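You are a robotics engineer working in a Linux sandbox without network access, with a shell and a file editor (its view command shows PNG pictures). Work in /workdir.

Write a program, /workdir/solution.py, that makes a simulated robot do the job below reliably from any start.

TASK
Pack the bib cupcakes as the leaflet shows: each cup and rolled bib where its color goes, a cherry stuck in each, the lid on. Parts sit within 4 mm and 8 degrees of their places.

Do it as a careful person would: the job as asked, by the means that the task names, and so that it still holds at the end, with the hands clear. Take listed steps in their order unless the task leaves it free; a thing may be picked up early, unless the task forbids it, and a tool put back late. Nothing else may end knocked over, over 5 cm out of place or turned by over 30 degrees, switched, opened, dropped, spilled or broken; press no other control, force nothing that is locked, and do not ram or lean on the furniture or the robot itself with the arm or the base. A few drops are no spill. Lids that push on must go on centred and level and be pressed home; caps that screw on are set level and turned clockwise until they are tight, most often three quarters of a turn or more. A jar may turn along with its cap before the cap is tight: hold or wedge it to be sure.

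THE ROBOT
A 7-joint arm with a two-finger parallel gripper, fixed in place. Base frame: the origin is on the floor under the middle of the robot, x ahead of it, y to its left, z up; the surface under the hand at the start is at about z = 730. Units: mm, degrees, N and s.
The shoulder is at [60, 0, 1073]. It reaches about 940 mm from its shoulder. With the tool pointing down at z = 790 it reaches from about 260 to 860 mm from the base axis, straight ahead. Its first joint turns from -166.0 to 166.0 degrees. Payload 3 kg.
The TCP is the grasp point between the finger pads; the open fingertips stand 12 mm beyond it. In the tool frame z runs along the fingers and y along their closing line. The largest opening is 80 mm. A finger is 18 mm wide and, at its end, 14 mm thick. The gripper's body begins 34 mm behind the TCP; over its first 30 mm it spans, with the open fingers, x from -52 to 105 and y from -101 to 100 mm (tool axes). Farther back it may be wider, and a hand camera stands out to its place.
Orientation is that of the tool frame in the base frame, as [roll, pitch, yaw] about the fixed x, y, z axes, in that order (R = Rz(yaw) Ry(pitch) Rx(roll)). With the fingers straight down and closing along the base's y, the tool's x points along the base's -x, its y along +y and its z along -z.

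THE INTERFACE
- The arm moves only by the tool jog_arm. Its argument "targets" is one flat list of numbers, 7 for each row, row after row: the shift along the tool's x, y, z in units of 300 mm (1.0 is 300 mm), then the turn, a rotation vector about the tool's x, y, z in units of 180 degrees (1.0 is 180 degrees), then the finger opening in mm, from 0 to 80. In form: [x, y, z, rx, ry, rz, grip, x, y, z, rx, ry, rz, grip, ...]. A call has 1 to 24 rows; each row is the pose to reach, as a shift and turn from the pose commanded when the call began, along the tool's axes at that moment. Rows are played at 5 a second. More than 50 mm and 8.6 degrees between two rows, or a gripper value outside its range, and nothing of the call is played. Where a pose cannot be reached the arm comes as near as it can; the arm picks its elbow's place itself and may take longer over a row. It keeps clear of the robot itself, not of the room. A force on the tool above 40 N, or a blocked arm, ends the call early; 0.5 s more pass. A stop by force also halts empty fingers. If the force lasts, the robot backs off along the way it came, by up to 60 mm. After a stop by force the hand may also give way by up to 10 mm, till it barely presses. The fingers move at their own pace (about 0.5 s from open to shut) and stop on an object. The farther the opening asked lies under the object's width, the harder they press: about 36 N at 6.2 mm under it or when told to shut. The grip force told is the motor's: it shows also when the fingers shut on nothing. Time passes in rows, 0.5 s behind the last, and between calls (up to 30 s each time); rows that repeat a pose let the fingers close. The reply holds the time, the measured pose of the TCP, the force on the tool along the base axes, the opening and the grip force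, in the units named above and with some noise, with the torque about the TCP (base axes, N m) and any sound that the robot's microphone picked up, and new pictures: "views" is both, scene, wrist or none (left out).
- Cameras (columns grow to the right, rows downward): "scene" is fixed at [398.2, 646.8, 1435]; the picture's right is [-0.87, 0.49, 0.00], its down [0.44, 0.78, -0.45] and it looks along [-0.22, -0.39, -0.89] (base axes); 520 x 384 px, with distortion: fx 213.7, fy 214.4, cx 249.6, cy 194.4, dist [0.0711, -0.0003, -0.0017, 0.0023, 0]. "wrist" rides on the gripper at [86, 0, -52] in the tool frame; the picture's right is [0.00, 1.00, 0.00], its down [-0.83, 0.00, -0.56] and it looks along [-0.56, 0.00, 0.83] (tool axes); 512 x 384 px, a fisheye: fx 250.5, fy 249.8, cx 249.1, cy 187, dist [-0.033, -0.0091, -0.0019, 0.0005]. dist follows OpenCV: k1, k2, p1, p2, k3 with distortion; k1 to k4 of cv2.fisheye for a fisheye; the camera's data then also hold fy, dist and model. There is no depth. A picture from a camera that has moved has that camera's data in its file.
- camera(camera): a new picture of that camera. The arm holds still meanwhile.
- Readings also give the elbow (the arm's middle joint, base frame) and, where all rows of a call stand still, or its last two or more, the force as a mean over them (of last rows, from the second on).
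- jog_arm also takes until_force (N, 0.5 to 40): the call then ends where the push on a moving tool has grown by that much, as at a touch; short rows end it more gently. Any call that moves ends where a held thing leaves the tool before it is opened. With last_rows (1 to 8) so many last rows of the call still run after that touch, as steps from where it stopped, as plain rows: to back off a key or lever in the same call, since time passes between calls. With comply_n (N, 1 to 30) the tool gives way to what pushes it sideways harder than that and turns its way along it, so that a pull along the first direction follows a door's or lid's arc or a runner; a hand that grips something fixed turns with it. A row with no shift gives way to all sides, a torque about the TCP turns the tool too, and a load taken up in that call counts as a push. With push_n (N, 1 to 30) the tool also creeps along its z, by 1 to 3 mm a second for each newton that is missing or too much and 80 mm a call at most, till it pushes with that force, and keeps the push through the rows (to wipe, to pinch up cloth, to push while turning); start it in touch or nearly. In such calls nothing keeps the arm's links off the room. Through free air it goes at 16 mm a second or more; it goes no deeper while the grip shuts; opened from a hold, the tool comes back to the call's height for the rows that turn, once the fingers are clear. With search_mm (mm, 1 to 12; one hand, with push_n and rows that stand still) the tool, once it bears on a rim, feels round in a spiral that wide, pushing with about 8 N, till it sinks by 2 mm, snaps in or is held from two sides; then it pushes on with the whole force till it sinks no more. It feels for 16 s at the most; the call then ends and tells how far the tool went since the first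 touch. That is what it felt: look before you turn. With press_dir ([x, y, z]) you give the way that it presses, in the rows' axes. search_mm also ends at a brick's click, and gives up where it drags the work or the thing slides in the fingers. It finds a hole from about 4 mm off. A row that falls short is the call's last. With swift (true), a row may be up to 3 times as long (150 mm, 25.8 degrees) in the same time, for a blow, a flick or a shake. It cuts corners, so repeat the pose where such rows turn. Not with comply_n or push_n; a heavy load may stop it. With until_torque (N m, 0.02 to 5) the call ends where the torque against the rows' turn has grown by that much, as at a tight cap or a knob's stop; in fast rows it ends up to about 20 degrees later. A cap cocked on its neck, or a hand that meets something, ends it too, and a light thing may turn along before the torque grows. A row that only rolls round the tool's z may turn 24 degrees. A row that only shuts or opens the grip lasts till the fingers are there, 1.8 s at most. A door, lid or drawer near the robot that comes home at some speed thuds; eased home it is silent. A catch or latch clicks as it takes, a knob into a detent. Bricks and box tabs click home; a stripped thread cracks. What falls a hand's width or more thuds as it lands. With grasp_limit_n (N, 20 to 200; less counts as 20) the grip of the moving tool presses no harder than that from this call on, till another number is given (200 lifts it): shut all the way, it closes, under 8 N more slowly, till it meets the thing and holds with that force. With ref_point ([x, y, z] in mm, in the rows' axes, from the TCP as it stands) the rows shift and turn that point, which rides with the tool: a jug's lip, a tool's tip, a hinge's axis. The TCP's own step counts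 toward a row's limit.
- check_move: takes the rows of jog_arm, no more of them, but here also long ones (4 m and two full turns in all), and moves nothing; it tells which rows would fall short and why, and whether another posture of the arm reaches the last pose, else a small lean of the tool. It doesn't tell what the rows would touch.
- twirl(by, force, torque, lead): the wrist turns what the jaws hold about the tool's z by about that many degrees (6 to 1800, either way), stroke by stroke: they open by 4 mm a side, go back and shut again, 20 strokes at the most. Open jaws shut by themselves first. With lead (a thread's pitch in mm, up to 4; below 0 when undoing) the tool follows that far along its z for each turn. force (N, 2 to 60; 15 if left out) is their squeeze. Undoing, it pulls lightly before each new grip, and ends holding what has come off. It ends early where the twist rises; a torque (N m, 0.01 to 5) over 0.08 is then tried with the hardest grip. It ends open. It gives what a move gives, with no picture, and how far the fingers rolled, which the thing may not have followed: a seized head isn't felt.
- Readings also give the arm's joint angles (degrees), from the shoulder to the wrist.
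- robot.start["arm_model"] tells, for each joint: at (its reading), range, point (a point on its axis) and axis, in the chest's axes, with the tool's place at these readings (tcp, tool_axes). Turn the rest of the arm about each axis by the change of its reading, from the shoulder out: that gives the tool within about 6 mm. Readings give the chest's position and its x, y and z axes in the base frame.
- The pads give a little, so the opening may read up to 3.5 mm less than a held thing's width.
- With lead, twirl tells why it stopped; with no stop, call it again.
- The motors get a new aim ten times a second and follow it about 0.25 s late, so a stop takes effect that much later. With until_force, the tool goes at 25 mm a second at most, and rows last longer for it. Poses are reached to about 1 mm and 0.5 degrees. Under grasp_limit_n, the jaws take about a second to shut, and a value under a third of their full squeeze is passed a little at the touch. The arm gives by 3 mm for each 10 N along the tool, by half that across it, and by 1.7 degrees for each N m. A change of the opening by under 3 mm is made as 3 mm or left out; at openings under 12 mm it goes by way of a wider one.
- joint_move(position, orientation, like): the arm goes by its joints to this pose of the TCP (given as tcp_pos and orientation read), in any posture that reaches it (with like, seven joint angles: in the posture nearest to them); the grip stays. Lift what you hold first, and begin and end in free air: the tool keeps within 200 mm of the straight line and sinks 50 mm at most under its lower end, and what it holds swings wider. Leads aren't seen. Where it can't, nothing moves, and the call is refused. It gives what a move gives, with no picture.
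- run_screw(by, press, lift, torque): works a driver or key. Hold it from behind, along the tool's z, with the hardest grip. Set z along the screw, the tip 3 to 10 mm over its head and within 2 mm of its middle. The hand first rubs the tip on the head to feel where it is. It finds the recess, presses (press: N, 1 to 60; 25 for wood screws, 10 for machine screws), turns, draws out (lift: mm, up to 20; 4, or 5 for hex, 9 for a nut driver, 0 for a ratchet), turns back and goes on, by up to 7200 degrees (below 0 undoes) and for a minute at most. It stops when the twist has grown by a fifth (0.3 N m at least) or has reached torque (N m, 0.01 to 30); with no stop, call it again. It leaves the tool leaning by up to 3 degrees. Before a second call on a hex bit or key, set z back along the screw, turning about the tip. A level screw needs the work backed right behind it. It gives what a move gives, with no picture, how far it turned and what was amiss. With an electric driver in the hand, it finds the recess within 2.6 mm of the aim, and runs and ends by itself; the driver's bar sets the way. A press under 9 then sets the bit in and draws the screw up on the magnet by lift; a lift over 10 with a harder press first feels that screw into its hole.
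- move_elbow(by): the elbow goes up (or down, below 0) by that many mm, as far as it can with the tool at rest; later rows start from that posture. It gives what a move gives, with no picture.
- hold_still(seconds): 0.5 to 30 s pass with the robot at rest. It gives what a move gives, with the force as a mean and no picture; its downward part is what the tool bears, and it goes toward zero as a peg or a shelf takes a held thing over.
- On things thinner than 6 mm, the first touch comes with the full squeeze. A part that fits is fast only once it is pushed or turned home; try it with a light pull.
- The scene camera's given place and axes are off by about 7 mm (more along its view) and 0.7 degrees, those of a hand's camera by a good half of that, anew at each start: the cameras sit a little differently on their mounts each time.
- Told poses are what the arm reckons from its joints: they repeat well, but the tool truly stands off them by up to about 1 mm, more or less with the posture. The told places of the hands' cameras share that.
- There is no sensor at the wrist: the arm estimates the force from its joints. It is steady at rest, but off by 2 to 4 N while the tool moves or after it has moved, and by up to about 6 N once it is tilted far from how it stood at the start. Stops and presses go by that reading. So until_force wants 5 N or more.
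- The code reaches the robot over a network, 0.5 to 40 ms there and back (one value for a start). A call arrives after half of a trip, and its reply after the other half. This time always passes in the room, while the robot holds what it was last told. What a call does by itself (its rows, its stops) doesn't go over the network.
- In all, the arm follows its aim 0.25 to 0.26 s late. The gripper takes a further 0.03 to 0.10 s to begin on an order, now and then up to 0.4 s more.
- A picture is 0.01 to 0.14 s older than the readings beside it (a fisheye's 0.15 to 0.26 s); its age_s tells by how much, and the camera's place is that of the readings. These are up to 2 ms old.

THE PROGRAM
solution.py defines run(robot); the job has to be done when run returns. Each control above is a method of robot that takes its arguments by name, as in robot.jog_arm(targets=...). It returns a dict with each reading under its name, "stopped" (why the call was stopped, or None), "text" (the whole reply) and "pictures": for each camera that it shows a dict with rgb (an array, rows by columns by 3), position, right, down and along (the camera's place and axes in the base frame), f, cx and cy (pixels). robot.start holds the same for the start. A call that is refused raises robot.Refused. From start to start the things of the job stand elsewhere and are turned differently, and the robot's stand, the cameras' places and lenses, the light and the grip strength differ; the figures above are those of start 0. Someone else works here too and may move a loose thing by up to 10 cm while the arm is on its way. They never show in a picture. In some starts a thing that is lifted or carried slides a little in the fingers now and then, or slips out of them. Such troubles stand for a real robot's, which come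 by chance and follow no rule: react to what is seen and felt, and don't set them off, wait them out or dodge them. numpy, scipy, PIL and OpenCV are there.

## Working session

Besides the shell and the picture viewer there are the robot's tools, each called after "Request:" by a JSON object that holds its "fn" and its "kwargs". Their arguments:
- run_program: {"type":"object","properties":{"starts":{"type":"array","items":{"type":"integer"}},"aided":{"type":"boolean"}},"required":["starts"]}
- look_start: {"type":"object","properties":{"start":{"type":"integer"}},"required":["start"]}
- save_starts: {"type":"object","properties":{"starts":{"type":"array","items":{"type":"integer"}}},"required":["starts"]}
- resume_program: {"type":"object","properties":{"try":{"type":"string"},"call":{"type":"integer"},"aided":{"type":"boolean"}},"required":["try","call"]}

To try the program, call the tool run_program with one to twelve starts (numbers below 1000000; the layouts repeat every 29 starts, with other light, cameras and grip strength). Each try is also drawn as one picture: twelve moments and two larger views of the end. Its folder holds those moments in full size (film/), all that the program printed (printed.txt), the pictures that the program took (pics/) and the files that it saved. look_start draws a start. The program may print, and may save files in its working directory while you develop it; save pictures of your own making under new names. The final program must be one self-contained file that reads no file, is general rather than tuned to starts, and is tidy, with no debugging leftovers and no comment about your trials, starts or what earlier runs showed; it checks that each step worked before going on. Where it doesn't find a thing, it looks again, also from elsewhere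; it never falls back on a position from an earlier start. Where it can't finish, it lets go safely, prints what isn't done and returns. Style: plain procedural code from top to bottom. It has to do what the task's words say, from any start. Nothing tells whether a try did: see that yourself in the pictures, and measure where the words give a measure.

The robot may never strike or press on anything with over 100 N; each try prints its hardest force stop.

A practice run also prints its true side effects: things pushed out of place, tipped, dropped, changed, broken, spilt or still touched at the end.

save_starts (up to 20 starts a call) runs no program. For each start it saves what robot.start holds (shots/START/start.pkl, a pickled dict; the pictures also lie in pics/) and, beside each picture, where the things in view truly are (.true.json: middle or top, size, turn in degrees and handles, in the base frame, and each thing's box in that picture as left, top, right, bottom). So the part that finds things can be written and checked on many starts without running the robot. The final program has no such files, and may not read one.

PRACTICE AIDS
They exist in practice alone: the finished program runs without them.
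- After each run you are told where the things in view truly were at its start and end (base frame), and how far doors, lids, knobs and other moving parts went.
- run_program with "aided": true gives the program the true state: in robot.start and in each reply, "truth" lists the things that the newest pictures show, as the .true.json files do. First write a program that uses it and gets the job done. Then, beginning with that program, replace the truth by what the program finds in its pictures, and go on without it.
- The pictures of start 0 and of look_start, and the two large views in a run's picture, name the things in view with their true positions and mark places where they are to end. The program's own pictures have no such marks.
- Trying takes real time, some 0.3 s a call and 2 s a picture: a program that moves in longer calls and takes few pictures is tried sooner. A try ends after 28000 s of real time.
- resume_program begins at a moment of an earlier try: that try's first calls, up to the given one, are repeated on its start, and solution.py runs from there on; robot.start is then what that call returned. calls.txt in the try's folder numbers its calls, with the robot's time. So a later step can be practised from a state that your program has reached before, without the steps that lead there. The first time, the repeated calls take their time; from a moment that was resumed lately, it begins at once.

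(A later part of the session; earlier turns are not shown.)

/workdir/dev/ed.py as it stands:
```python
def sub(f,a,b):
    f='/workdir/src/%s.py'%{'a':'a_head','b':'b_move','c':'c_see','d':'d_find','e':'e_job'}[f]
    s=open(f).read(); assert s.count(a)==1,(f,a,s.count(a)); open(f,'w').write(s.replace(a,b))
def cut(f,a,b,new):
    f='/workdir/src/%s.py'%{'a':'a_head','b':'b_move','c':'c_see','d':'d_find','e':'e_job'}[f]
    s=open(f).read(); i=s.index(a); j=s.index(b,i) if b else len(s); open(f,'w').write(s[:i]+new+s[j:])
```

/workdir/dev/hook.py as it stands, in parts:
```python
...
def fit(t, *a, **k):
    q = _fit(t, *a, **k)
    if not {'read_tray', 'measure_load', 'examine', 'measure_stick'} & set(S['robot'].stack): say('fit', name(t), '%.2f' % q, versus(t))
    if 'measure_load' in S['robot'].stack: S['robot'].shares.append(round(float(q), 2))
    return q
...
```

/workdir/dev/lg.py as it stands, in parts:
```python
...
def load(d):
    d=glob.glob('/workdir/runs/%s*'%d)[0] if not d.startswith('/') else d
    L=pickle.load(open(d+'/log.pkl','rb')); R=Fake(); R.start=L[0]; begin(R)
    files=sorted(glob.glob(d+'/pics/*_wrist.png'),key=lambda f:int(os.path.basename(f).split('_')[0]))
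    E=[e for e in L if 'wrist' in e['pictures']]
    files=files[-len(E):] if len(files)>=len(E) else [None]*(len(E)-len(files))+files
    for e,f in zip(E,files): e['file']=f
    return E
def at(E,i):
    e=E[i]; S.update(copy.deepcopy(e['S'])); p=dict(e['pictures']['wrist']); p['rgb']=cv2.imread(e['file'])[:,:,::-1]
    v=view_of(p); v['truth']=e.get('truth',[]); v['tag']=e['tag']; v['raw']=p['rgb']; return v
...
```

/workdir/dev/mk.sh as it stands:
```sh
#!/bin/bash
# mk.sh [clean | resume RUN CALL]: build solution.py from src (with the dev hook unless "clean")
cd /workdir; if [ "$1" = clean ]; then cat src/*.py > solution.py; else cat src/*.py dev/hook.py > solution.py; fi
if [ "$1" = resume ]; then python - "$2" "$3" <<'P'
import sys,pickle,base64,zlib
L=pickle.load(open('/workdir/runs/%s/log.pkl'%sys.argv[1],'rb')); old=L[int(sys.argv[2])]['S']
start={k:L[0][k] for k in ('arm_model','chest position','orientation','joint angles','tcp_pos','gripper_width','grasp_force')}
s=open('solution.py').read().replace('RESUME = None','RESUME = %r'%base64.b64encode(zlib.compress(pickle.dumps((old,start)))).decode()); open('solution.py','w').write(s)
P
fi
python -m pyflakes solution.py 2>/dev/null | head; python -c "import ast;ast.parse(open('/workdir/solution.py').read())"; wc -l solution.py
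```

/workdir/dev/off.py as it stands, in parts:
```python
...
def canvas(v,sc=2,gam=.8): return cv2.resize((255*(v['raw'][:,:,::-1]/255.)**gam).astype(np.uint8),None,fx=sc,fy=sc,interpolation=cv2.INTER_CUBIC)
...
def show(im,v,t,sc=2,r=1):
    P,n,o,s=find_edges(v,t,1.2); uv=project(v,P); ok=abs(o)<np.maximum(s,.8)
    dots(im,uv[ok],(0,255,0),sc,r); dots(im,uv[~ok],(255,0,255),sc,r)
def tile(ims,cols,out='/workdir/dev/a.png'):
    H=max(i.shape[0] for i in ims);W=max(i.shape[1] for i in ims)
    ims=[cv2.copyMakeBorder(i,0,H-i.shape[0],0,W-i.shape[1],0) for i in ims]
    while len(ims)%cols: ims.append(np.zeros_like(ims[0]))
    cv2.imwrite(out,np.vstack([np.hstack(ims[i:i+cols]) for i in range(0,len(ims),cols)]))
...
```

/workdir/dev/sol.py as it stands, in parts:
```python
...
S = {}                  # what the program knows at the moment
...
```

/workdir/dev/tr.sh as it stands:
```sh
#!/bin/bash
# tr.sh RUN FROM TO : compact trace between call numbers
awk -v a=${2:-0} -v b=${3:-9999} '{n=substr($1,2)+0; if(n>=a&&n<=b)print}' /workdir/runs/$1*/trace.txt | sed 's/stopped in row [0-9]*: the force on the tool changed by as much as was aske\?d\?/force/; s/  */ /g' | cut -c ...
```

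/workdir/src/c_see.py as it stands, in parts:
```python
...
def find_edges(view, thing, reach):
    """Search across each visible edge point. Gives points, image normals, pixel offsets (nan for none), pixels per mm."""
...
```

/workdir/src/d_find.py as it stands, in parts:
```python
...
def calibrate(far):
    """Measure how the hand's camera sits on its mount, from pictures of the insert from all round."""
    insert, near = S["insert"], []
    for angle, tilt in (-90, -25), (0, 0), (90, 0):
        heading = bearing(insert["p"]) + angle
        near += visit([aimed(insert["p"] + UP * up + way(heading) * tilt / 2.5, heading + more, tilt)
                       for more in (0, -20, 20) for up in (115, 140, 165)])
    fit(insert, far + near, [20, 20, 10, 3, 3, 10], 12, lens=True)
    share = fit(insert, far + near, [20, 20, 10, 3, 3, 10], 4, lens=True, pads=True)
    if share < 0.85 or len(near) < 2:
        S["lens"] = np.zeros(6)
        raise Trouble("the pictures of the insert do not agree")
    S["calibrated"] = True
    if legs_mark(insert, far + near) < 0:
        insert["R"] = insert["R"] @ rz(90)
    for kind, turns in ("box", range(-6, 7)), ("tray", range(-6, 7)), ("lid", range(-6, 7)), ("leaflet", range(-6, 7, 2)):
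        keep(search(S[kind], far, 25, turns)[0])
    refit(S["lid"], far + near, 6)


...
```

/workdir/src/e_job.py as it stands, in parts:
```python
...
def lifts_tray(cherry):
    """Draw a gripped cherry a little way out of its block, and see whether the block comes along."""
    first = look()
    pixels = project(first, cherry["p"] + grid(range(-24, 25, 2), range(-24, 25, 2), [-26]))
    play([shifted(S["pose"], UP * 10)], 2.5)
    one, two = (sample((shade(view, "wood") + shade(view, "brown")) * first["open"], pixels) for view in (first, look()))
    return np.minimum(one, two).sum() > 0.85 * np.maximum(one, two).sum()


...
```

Request:
{"fn": "run_program", "kwargs": {"starts": [214,215,216,217,218,219], "aided": true}}

```text
start 214: the program ran to its end; ended at 637 s after 317 calls; force stops 0; side effects: none; picture: runs/033_start214/film.png
truly, at the start (base frame, mm): cupcake box middle [625.0, 107.0, 748.0], turned -71.0 degrees; card insert middle [518.0, 360.0, 759.0], turned -94.0 degrees; clear lid middle [711.0, 348.0, 783.0], turned -94.0 degrees; baking cup middle [500.0, -117.0, 754.0], turned -90.0 degrees; rolled bib middle [669.0, -185.0, 763.0], turned -83.0 degrees; felt cherry pick middle [770.0, -114.0, 757.0], turned -90.0 degrees; baking cup middle [500.0, -283.0, 754.0], turned -90.0 degrees; rolled bib middle [594.0, -117.0, 763.0], turned -20.0 degrees; felt cherry pick middle [770.0, -172.0, 757.0], turned -90.0 degrees; baking cup middle [594.0, -200.0, 754.0], turned -90.0 degrees; rolled bib middle [500.0, -200.0, 763.0], turned 50.0 degrees; baking cup middle [688.0, -117.0, 754.0], turned -90.0 degrees; rolled bib middle [690.0, -289.0, 763.0], turned 23.0 degrees; felt cherry pick middle [580.0,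 -293.0, 741.0], turned -60.0 degrees; bib tray middle [635.0, -200.0, 739.0], turned -90.0 degrees
truly, at the end (base frame, mm): cupcake box middle [625.0, 107.0, 748.0], turned -71.0 degrees; card insert middle [625.0, 107.0, 758.0], turned -71.0 degrees; clear lid middle [625.0, 107.0, 800.0], turned -71.0 degrees; baking cup middle [651.0, 159.0, 753.0], turned 2.0 degrees; rolled bib middle [650.0, 159.0, 765.0], turned -78.0 degrees; felt cherry pick middle [599.0, 54.0, 791.0], turned -85.0 degrees; baking cup middle [678.0, 83.0, 753.0], turned -117.0 degrees; rolled bib middle [677.0, 83.0, 765.0], turned -28.0 degrees; felt cherry pick middle [573.0, 133.0, 791.0], turned -86.0 degrees; baking cup middle [574.0, 133.0, 753.0], turned -90.0 degrees; rolled bib middle [573.0, 134.0, 765.0], turned 54.0 degrees; felt cherry pick middle [650.0, 160.0, 791.0], turned 178.0 degrees; baking cup middle [601.0, 56.0, 753.0], turned -88.0 degrees; rolled bib middle [600.0, 55.0, 765.0], turned 28.0 degrees; felt cherry pick middle [676.0, 83.0, 791.0], turned 177.0 degrees; lid tray middle [617.0, 354.0, 736.0], turned -94.0 degrees
The box is packed.

start 215: the program ran to its end; ended at 791 s after 397 calls; force stops 0; side effects: none; picture: runs/033_start215/film.png
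truly, at the start (base frame, mm): cupcake box middle [378.0, 548.0, 748.0], turned -46.0 degrees; card insert middle [128.0, 693.0, 759.0], turned -47.0 degrees; clear lid middle [269.0, 826.0, 783.0], turned -47.0 degrees; baking cup middle [445.0, 301.0, 754.0], turned -25.0 degrees; rolled bib middle [663.0, 380.0, 763.0], turned -45.0 degrees; felt cherry pick middle [661.0, 499.0, 757.0], turned -45.0 degrees; baking cup middle [589.0, 189.0, 754.0], turned -45.0 degrees; rolled bib middle [538.0, 373.0, 763.0], turned 25.0 degrees; felt cherry pick middle [702.0, 458.0, 757.0], turned -45.0 degrees; baking cup middle [610.0, 327.0, 754.0], turned -156.0 degrees; rolled bib middle [530.0, 247.0, 763.0], turned 95.0 degrees; felt cherry pick middle [718.0, 338.0, 741.0], turned -79.0 degrees; baking cup middle [591.0, 448.0, 754.0], turned -104.0 degrees; rolled bib middle [680.0, 271.0, 763.0], turned -20.0 degrees; felt cherry pick middle [748.0, 373.0, 741.0], turned 173.0 degrees; bib tray middle [626.0, 343.0, 739.0], turned -45.0 degrees
truly, at the end (base frame, mm): cupcake box middle [378.0, 548.0, 748.0], turned -45.0 degrees; card insert middle [379.0, 547.0, 758.0], turned -45.0 degrees; clear lid middle [379.0, 547.0, 800.0], turned 45.0 degrees; baking cup middle [379.0, 490.0, 753.0], turned -40.0 degrees; rolled bib middle [379.0, 605.0, 765.0], turned -47.0 degrees; felt cherry pick middle [378.0, 489.0, 791.0], turned -43.0 degrees; baking cup middle [322.0, 549.0, 753.0], turned -34.0 degrees; rolled bib middle [436.0, 547.0, 765.0], turned 28.0 degrees; felt cherry pick middle [321.0, 548.0, 791.0], turned -44.0 degrees; baking cup middle [436.0, 548.0, 753.0], turned -160.0 degrees; rolled bib middle [321.0, 549.0, 765.0], turned 106.0 degrees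; felt cherry pick middle [378.0, 606.0, 791.0], turned -105.0 degrees; baking cup middle [379.0, 606.0, 753.0], turned -28.0 degrees; rolled bib middle [379.0, 490.0, 765.0], turned 14.0 degrees; felt cherry pick middle [435.0, 548.0, 791.0], turned -94.0 degrees; lid tray middle [200.0, 761.0, 736.0], turned -47.0 degrees
Trouble: the pictures of the insert do not agree.
Trouble: the pictures of the insert do not agree.
Trouble: the pictures of the insert do not agree.
Trouble: the arm stopped: stopped in row 4: the held thing left the tool; the commanded pose is now the measured one.
The box is packed.

start 216: the program ran to its end; ended at 708 s after 340 calls; force stops 0; side effects: none; picture: runs/033_start216/film.png
truly, at the start (base frame, mm): cupcake box middle [484.0, 450.0, 748.0], turned -95.0 degrees; card insert middle [181.0, 518.0, 757.0], turned 142.0 degrees; clear lid middle [332.0, 699.0, 783.0], turned -45.0 degrees; baking cup middle [790.0, 210.0, 754.0], turned -49.0 degrees; rolled bib middle [512.0, 203.0, 763.0], turned -137.0 degrees; baking cup middle [636.0, 35.0, 754.0], turned 156.0 degrees; rolled bib middle [597.0, 269.0, 763.0], turned -93.0 degrees; felt cherry pick middle [746.0, 275.0, 741.0], turned -67.0 degrees; baking cup middle [645.0, 187.0, 754.0], turned -46.0 degrees; rolled bib middle [557.0, 109.0, 763.0], turned 25.0 degrees; felt cherry pick middle [793.0, 288.0, 757.0], turned -46.0 degrees; baking cup middle [686.0, 318.0, 754.0], turned 46.0 degrees; rolled bib middle [730.0, 153.0, 763.0], turned 155.0 degrees; felt cherry pick middle [669.0, 253.0, 741.0], turned -13.0 degrees; bib tray middle [674.0, 215.0, 739.0], turned -46.0 degrees
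truly, at the end (base frame, mm): cupcake box middle [485.0, 449.0, 748.0], turned -94.0 degrees; card insert middle [485.0, 449.0, 758.0], turned 86.0 degrees; clear lid middle [485.0, 449.0, 800.0], turned -4.0 degrees; baking cup middle [528.0, 487.0, 753.0], turned -37.0 degrees; rolled bib middle [527.0, 487.0, 765.0], turned -142.0 degrees; felt cherry pick middle [447.0, 492.0, 791.0], turned -51.0 degrees; baking cup middle [447.0, 493.0, 753.0], turned -56.0 degrees; rolled bib middle [521.0, 405.0, 765.0], turned -96.0 degrees; felt cherry pick middle [521.0, 404.0, 791.0], turned -169.0 degrees; baking cup middle [521.0, 405.0, 753.0], turned 84.0 degrees; rolled bib middle [447.0, 493.0, 765.0], turned 80.0 degrees; felt cherry pick middle [440.0, 411.0, 791.0], turned -50.0 degrees; baking cup middle [441.0, 412.0, 753.0], turned -19.0 degrees; rolled bib middle [440.0, 412.0, 765.0], turned 154.0 degrees; felt cherry pick middle [528.0, 488.0, 791.0], turned -155.0 degrees; lid tray middle [265.0, 633.0, 736.0], turned -45.0 degrees
The box is packed.

start 217: the program ran to its end; ended at 828 s after 393 calls; force stops 0; side effects: none; picture: runs/033_start217/film.png
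truly, at the start (base frame, mm): cupcake box middle [364.0, 362.0, 748.0], turned -19.0 degrees; card insert middle [121.0, 555.0, 759.0], turned -50.0 degrees; clear lid middle [268.0, 679.0, 783.0], turned -50.0 degrees; baking cup middle [465.0, 165.0, 754.0], turned -44.0 degrees; rolled bib middle [628.0, 231.0, 763.0], turned -137.0 degrees; felt cherry pick middle [653.0, 360.0, 757.0], turned -45.0 degrees; baking cup middle [584.0, 49.0, 754.0], turned -44.0 degrees; rolled bib middle [531.0, 232.0, 763.0], turned 26.0 degrees; felt cherry pick middle [725.0, 247.0, 741.0], turned -77.0 degrees; baking cup middle [590.0, 174.0, 754.0], turned -44.0 degrees; rolled bib middle [525.0, 107.0, 763.0], turned 96.0 degrees; felt cherry pick middle [721.0, 164.0, 741.0], turned 101.0 degrees; baking cup middle [579.0, 300.0, 754.0], turned -58.0 degrees; rolled bib middle [645.0, 102.0, 763.0], turned 175.0 degrees; felt cherry pick middle [667.0, 295.0, 741.0], turned -171.0 degrees; bib tray middle [619.0, 203.0, 739.0], turned -44.0 degrees
truly, at the end (base frame, mm): cupcake box middle [365.0, 362.0, 748.0], turned -19.0 degrees; card insert middle [365.0, 363.0, 758.0], turned -19.0 degrees; clear lid middle [364.0, 363.0, 800.0], turned -19.0 degrees; baking cup middle [339.0, 414.0, 753.0], turned 162.0 degrees; rolled bib middle [338.0, 414.0, 765.0], turned -140.0 degrees; felt cherry pick middle [313.0, 337.0, 791.0], turned -62.0 degrees; baking cup middle [416.0, 388.0, 753.0], turned 162.0 degrees; rolled bib middle [415.0, 388.0, 765.0], turned 20.0 degrees; felt cherry pick middle [390.0, 311.0, 791.0], turned 177.0 degrees; baking cup middle [314.0, 337.0, 753.0], turned -48.0 degrees; rolled bib middle [313.0, 338.0, 765.0], turned 93.0 degrees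; felt cherry pick middle [415.0, 389.0, 791.0], turned 176.0 degrees; baking cup middle [390.0, 312.0, 753.0], turned -92.0 degrees; rolled bib middle [389.0, 311.0, 765.0], turned 168.0 degrees; felt cherry pick middle [339.0, 414.0, 791.0], turned -123.0 degrees; bib cupcake leaflet middle [603.0, 646.0, 863.0], turned -46.0 degrees
Trouble: the arm stopped: stopped in row 4: the held thing left the tool; the commanded pose is now the measured one.
The box is packed.

start 218: the program ran to its end; ended at 675 s after 321 calls; force stops 0; side effects: none; picture: runs/033_start218/film.png
truly, at the start (base frame, mm): cupcake box middle [403.0, 481.0, 748.0], turned 102.0 degrees; card insert middle [132.0, 603.0, 759.0], turned -39.0 degrees; clear lid middle [254.0, 752.0, 783.0], turned -39.0 degrees; baking cup middle [469.0, 157.0, 754.0], turned -45.0 degrees; rolled bib middle [643.0, 224.0, 763.0], turned -146.0 degrees; felt cherry pick middle [666.0, 282.0, 741.0], turned -6.0 degrees; baking cup middle [586.0, 39.0, 754.0], turned -45.0 degrees; rolled bib middle [513.0, 209.0, 763.0], turned 130.0 degrees; felt cherry pick middle [700.0, 308.0, 757.0], turned -45.0 degrees; baking cup middle [594.0, 164.0, 754.0], turned -45.0 degrees; rolled bib middle [543.0, 103.0, 763.0], turned 163.0 degrees; felt cherry pick middle [697.0, 160.0, 741.0], turned 23.0 degrees; baking cup middle [613.0, 311.0, 754.0], turned -62.0 degrees; rolled bib middle [653.0, 105.0, 763.0], turned 165.0 degrees; felt cherry pick middle [781.0, 226.0, 757.0], turned -45.0 degrees; bib tray middle [623.0, 193.0, 739.0], turned -45.0 degrees
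truly, at the end (base frame, mm): cupcake box middle [404.0, 481.0, 748.0], turned 102.0 degrees; card insert middle [404.0, 481.0, 758.0], turned -78.0 degrees; clear lid middle [404.0, 481.0, 800.0], turned -78.0 degrees; baking cup middle [374.0, 433.0, 753.0], turned -48.0 degrees; rolled bib middle [373.0, 432.0, 765.0], turned -147.0 degrees; felt cherry pick middle [373.0, 433.0, 791.0], turned -143.0 degrees; baking cup middle [357.0, 514.0, 753.0], turned -51.0 degrees; rolled bib middle [357.0, 514.0, 765.0], turned 128.0 degrees; felt cherry pick middle [452.0, 449.0, 791.0], turned -48.0 degrees; baking cup middle [453.0, 450.0, 753.0], turned -47.0 degrees; rolled bib middle [452.0, 450.0, 765.0], turned 158.0 degrees; felt cherry pick middle [356.0, 513.0, 791.0], turned -30.0 degrees; baking cup middle [436.0, 530.0, 753.0], turned -5.0 degrees; rolled bib middle [435.0, 529.0, 765.0], turned 163.0 degrees; felt cherry pick middle [435.0, 528.0, 791.0], turned -49.0 degrees; bib cupcake leaflet middle [649.0, 620.0, 863.0], turned -44.0 degrees
The box is packed.

start 219: the program ran to its end; ended at 723 s after 343 calls; force stops 0; side effects: none; picture: runs/033_start219/film.png
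truly, at the start (base frame, mm): cupcake box middle [374.0, 527.0, 748.0], turned 163.0 degrees; card insert middle [107.0, 708.0, 759.0], turned -52.0 degrees; clear lid middle [259.0, 828.0, 783.0], turned -52.0 degrees; baking cup middle [503.0, 262.0, 754.0], turned -44.0 degrees; rolled bib middle [693.0, 326.0, 763.0], turned 129.0 degrees; felt cherry pick middle [687.0, 460.0, 757.0], turned -44.0 degrees; baking cup middle [623.0, 148.0, 754.0], turned -44.0 degrees; rolled bib middle [568.0, 330.0, 763.0], turned 26.0 degrees; felt cherry pick middle [755.0, 297.0, 741.0], turned 76.0 degrees; baking cup middle [628.0, 273.0, 754.0], turned -44.0 degrees; rolled bib middle [563.0, 205.0, 763.0], turned 96.0 degrees; felt cherry pick middle [780.0, 331.0, 741.0], turned -88.0 degrees; baking cup middle [663.0, 404.0, 754.0], turned 125.0 degrees; rolled bib middle [688.0, 216.0, 763.0], turned 166.0 degrees; felt cherry pick middle [740.0, 243.0, 741.0], turned -153.0 degrees; lid tray middle [185.0, 769.0, 736.0], turned -52.0 degrees
truly, at the end (base frame, mm): cupcake box middle [375.0, 528.0, 748.0], turned 163.0 degrees; card insert middle [374.0, 527.0, 758.0], turned -17.0 degrees; clear lid middle [375.0, 528.0, 800.0], turned -107.0 degrees; baking cup middle [346.0, 578.0, 753.0], turned 58.0 degrees; rolled bib middle [402.0, 476.0, 765.0], turned 129.0 degrees; felt cherry pick middle [425.0, 554.0, 791.0], turned -58.0 degrees; baking cup middle [425.0, 555.0, 753.0], turned -63.0 degrees; rolled bib middle [324.0, 501.0, 765.0], turned 24.0 degrees; felt cherry pick middle [402.0, 477.0, 791.0], turned 158.0 degrees; baking cup middle [324.0, 500.0, 753.0], turned -37.0 degrees; rolled bib middle [425.0, 555.0, 765.0], turned 96.0 degrees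; felt cherry pick middle [325.0, 500.0, 791.0], turned -142.0 degrees; baking cup middle [402.0, 476.0, 753.0], turned 140.0 degrees; rolled bib middle [346.0, 579.0, 765.0], turned 164.0 degrees; felt cherry pick middle [346.0, 579.0, 791.0], turned -90.0 degrees; lid tray middle [185.0, 769.0, 736.0], turned -52.0 degrees
The box is packed.
```

```bash
cd /workdir/dev; grep -h "overlap" ../runs/033_*/trace.txt | awk '{printf "%.0f/%.0f ", $5,$6}'; echo; ./tr.sh 033_start215 0 60 200 | grep -v elbow | head -50; grep -h "JAM" ../runs/033_*/trace.txt | wc -l;  grep -H "JAM" ../runs/033_*/trace.txt | cut -c1-170
```

```text
172/289 167/267 149/285 161/287 163/283 161/286 167/279 173/293 183/295 166/288 
c15 p7 calibrate: fit insert 0.90 err [-0.3 0.6 -1.7] yaw 0.3 lean 0.2/0
c15 p7 calibrate: fit insert 0.85 err [-0.1 0.7 -0.8] yaw 0.2 lean 0.3/0
c15 p7 calibrate: TROUBLE the pictures of the insert do not agree
c30 p13 calibrate: fit insert 0.93 err [-0.6 0.4 -0.9] yaw 0.3 lean 0.2/0
c30 p13 calibrate: fit insert 0.85 err [-0.5 0.5 -0.5] yaw 0.2 lean 0.5/0
c30 p13 calibrate: TROUBLE the pictures of the insert do not agree
c45 p19 calibrate: fit insert 0.92 err [-0.5 0.6 -1. ] yaw 0.3 lean 0.3/0
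c45 p19 calibrate: fit insert 0.85 err [-0.4 0.7 -0.5] yaw 0.3 lean 0.5/0
c45 p19 calibrate: TROUBLE the pictures of the insert do not agree
c60 p25 calibrate: fit insert 0.92 err [-0.7 0.6 -1.6] yaw 0.3 lean 0.2/0
c60 p25 calibrate: fit insert 0.87 err [-0.5 0.6 -0.5] yaw 0.2 lean 0.5/0
c60 p25 calibrate: fit lid 0.42 err [-1. -2.7 -0.1] yaw 0.1 lean 0.1/0
c60 p25 : lens [-1.44, -4.1, 4.5, 0.13, 0.2, 0.07] [('insert', 0.89), ('box', 0.91), ('tray', 1.35), ('lid', 0.72), ('leaflet', 1.46)]
0
```

```bash
cd /workdir/dev; for f in ../runs/0[23]*/trace.txt; do echo -n "$(basename $(dirname $f) | sed 's/_start/_/'):"; grep "calibrate: fit insert" $f | awk '{printf "%s,", $6}'; echo -n " "; done; echo; cat > q26.py <<'E'
from lg import *
E=load('033_start215'); V=[at(E,i) for i in range(20,26)]; at(E,26); ins=S['insert']; ims=[]
for v in V:
    r=[]
    for t in ins,v['tool']:
        P,n,o,s=find_edges(v,t,1.2); r.append((len(o),round(float(np.mean(abs(o)<np.maximum(s,.8))),2) if len(o) else 0))
    print(v['tag'],r)
    im=canvas(v,2); show(im,v,ins,2,1); show(im,v,v['tool'],2,1); ims.append(im[::-1,::-1][:600,150:900].copy())
tile(ims[3:],3)
E
python q26.py
```

```text
021_64:0.96,0.96, 022_64:0.96,0.96, 022_70:0.90,0.85, 023_60:0.96,0.97, 023_70:0.89,0.91, 023_72:0.98,0.98, 024_60:0.96,0.93, 024_70:0.91,0.90, 024_72:0.97,0.98, 025_118:0.92,0.94, 025_121:0.88,0.90, 025_137:0.97,0.97, 026_121:0.87,0.90, 026_137:0.97,0.97, 026_150:0.90,0.92, 026_166:0.97,0.93, 027_137: 028_137: 029_174:0.94,0.96, 029_175:0.98,0.99, 029_177:0.97,0.96, 029_178:0.91,0.93, 029_181:0.95,0.96, 029_183:0.97,0.95, 031_177: 032_176:0.97,0.97, 032_180:0.95,0.95, 032_182:0.95,0.96, 032_184:0.95,0.96, 032_203:0.96,0.97, 032_206:0.97,0.98, 033_214:0.88,0.91, 033_215:0.90,0.85,0.93,0.85,0.92,0.85,0.92,0.87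, 033_216:0.98,0.98, 033_217:0.99,0.99, 033_218:0.97,0.97, 033_219:0.98,0.98, 
survey [(142, 0.75), (48, 1.0)]
survey [(131, 0.93), (48, 1.0)]
survey [(101, 0.28), (48, 1.0)]
calibrate [(162, 0.94), (48, 1.0)]
calibrate [(193, 0.98), (48, 1.0)]
calibrate [(193, 0.99), (48, 0.79)]
```

View /workdir/dev/a.png

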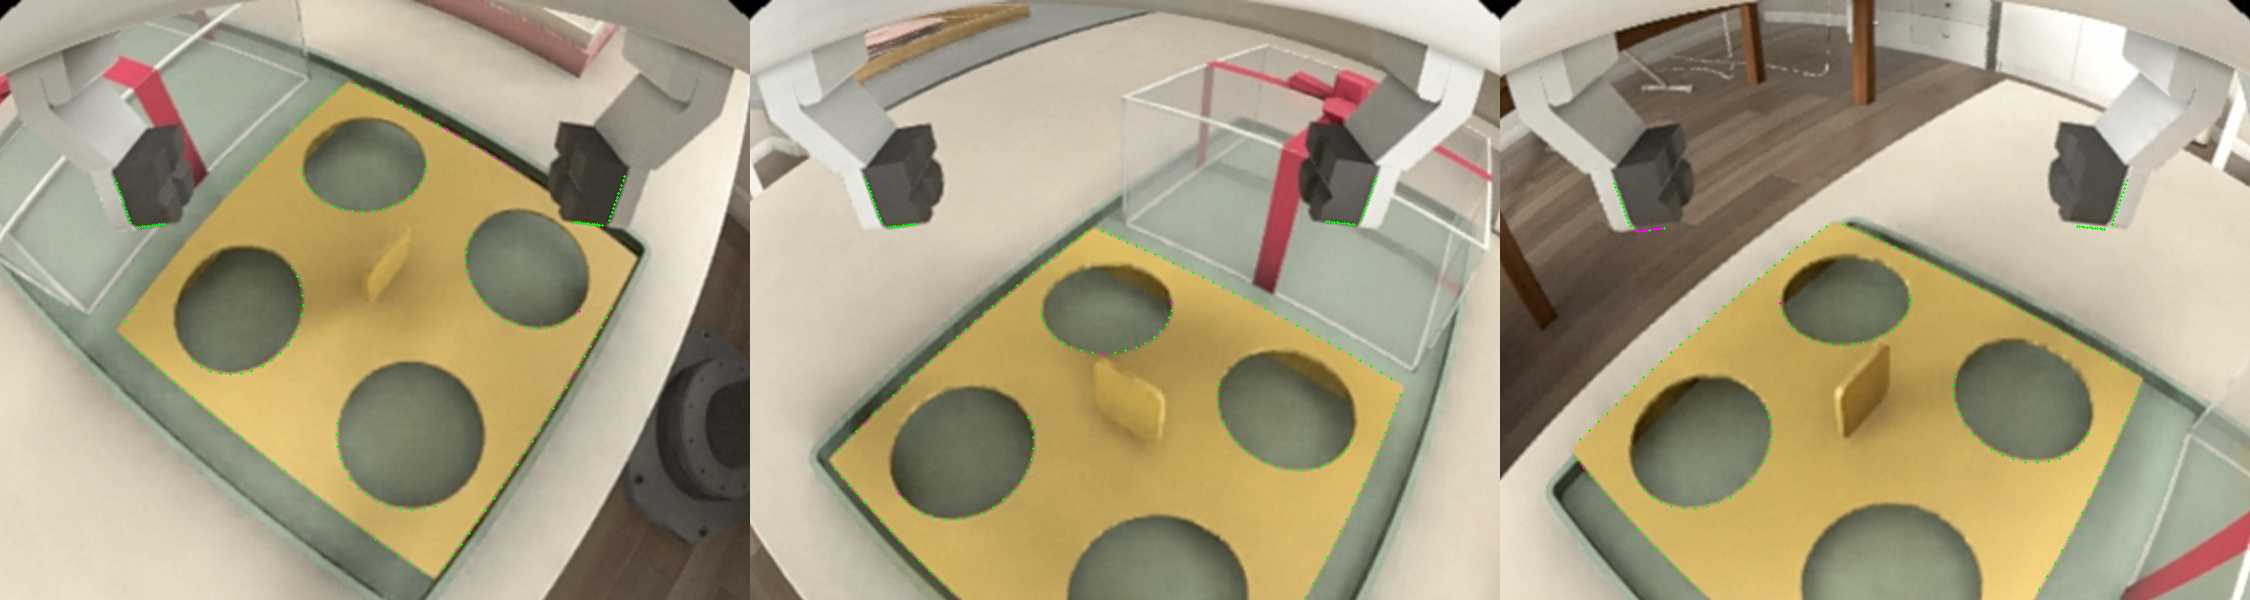

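```bash
cd /workdir/dev; cat > q27.py <<'E'
from lg import *
for run in sys.argv[1:]:
    E=load(run); idx=[i for i,e in enumerate(E) if e['tag']=='calibrate'][-3:]
    V=[at(E,i) for i in idx]; at(E,idx[-1]+1)
    print(os.path.basename(run),[round(float(fit(dict(S['insert']),[v],[0.01]*6,1.2)),2) for v in V],end='; ')
E
python q27.py /workdir/runs/029* /workdir/runs/03[23]* /workdir/runs/026*
```

```text
029_start174 [0.98, 0.99, 0.99]; 029_start175 [0.98, 0.99, 0.99]; 029_start177 [0.93, 0.99, 0.99]; 029_start178 [0.99, 0.95, 0.87]; 029_start181 [0.99, 0.99, 0.99]; 029_start183 [0.97, 0.98, 0.99]; 032_start176 [1.0, 0.99, 1.0]; 032_start180 [0.86, 0.91, 0.98]; 032_start182 [0.99, 0.93, 0.94]; 032_start184 [0.93, 0.99, 0.98]; 032_start203 [1.0, 0.99, 1.0]; 032_start206 [0.99, 0.99, 0.96]; 033_start214 [1.0, 0.96, 0.85]; 033_start215 [0.94, 0.98, 0.99]; 033_start216 [0.98, 0.99, 0.99]; 033_start217 [0.98, 0.99, 0.99]; 033_start218 [0.99, 0.95, 0.98]; 033_start219 [1.0, 0.99, 1.0]; 026_start121 [0.95, 0.92, 0.94]; 026_start137 [0.97, 0.98, 0.99]; 026_start150 [0.98, 0.99, 0.85]; 026_start166 [0.99, 1.0, 0.99]; 
```

```bash
cd /workdir/dev; python - <<'E'
from ed import *
sub('d','''    share = fit(insert, far + near, [20, 20, 10, 3, 3, 10], 4, lens=True, pads=True)
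    if share < 0.85 or len(near) < 2:''','''    fit(insert, far + near, [20, 20, 10, 3, 3, 10], 4, lens=True, pads=True)
    if len(near) < 2 or min(fit(dict(insert), [view], [0.01] * 6, 1.2) for view in near) < 0.7:''')
sub('e','> 0.85 * np.maximum(one, two).sum()','> 0.8 * np.maximum(one, two).sum()')
E
./mk.sh
```

```text
1825 solution.py
```

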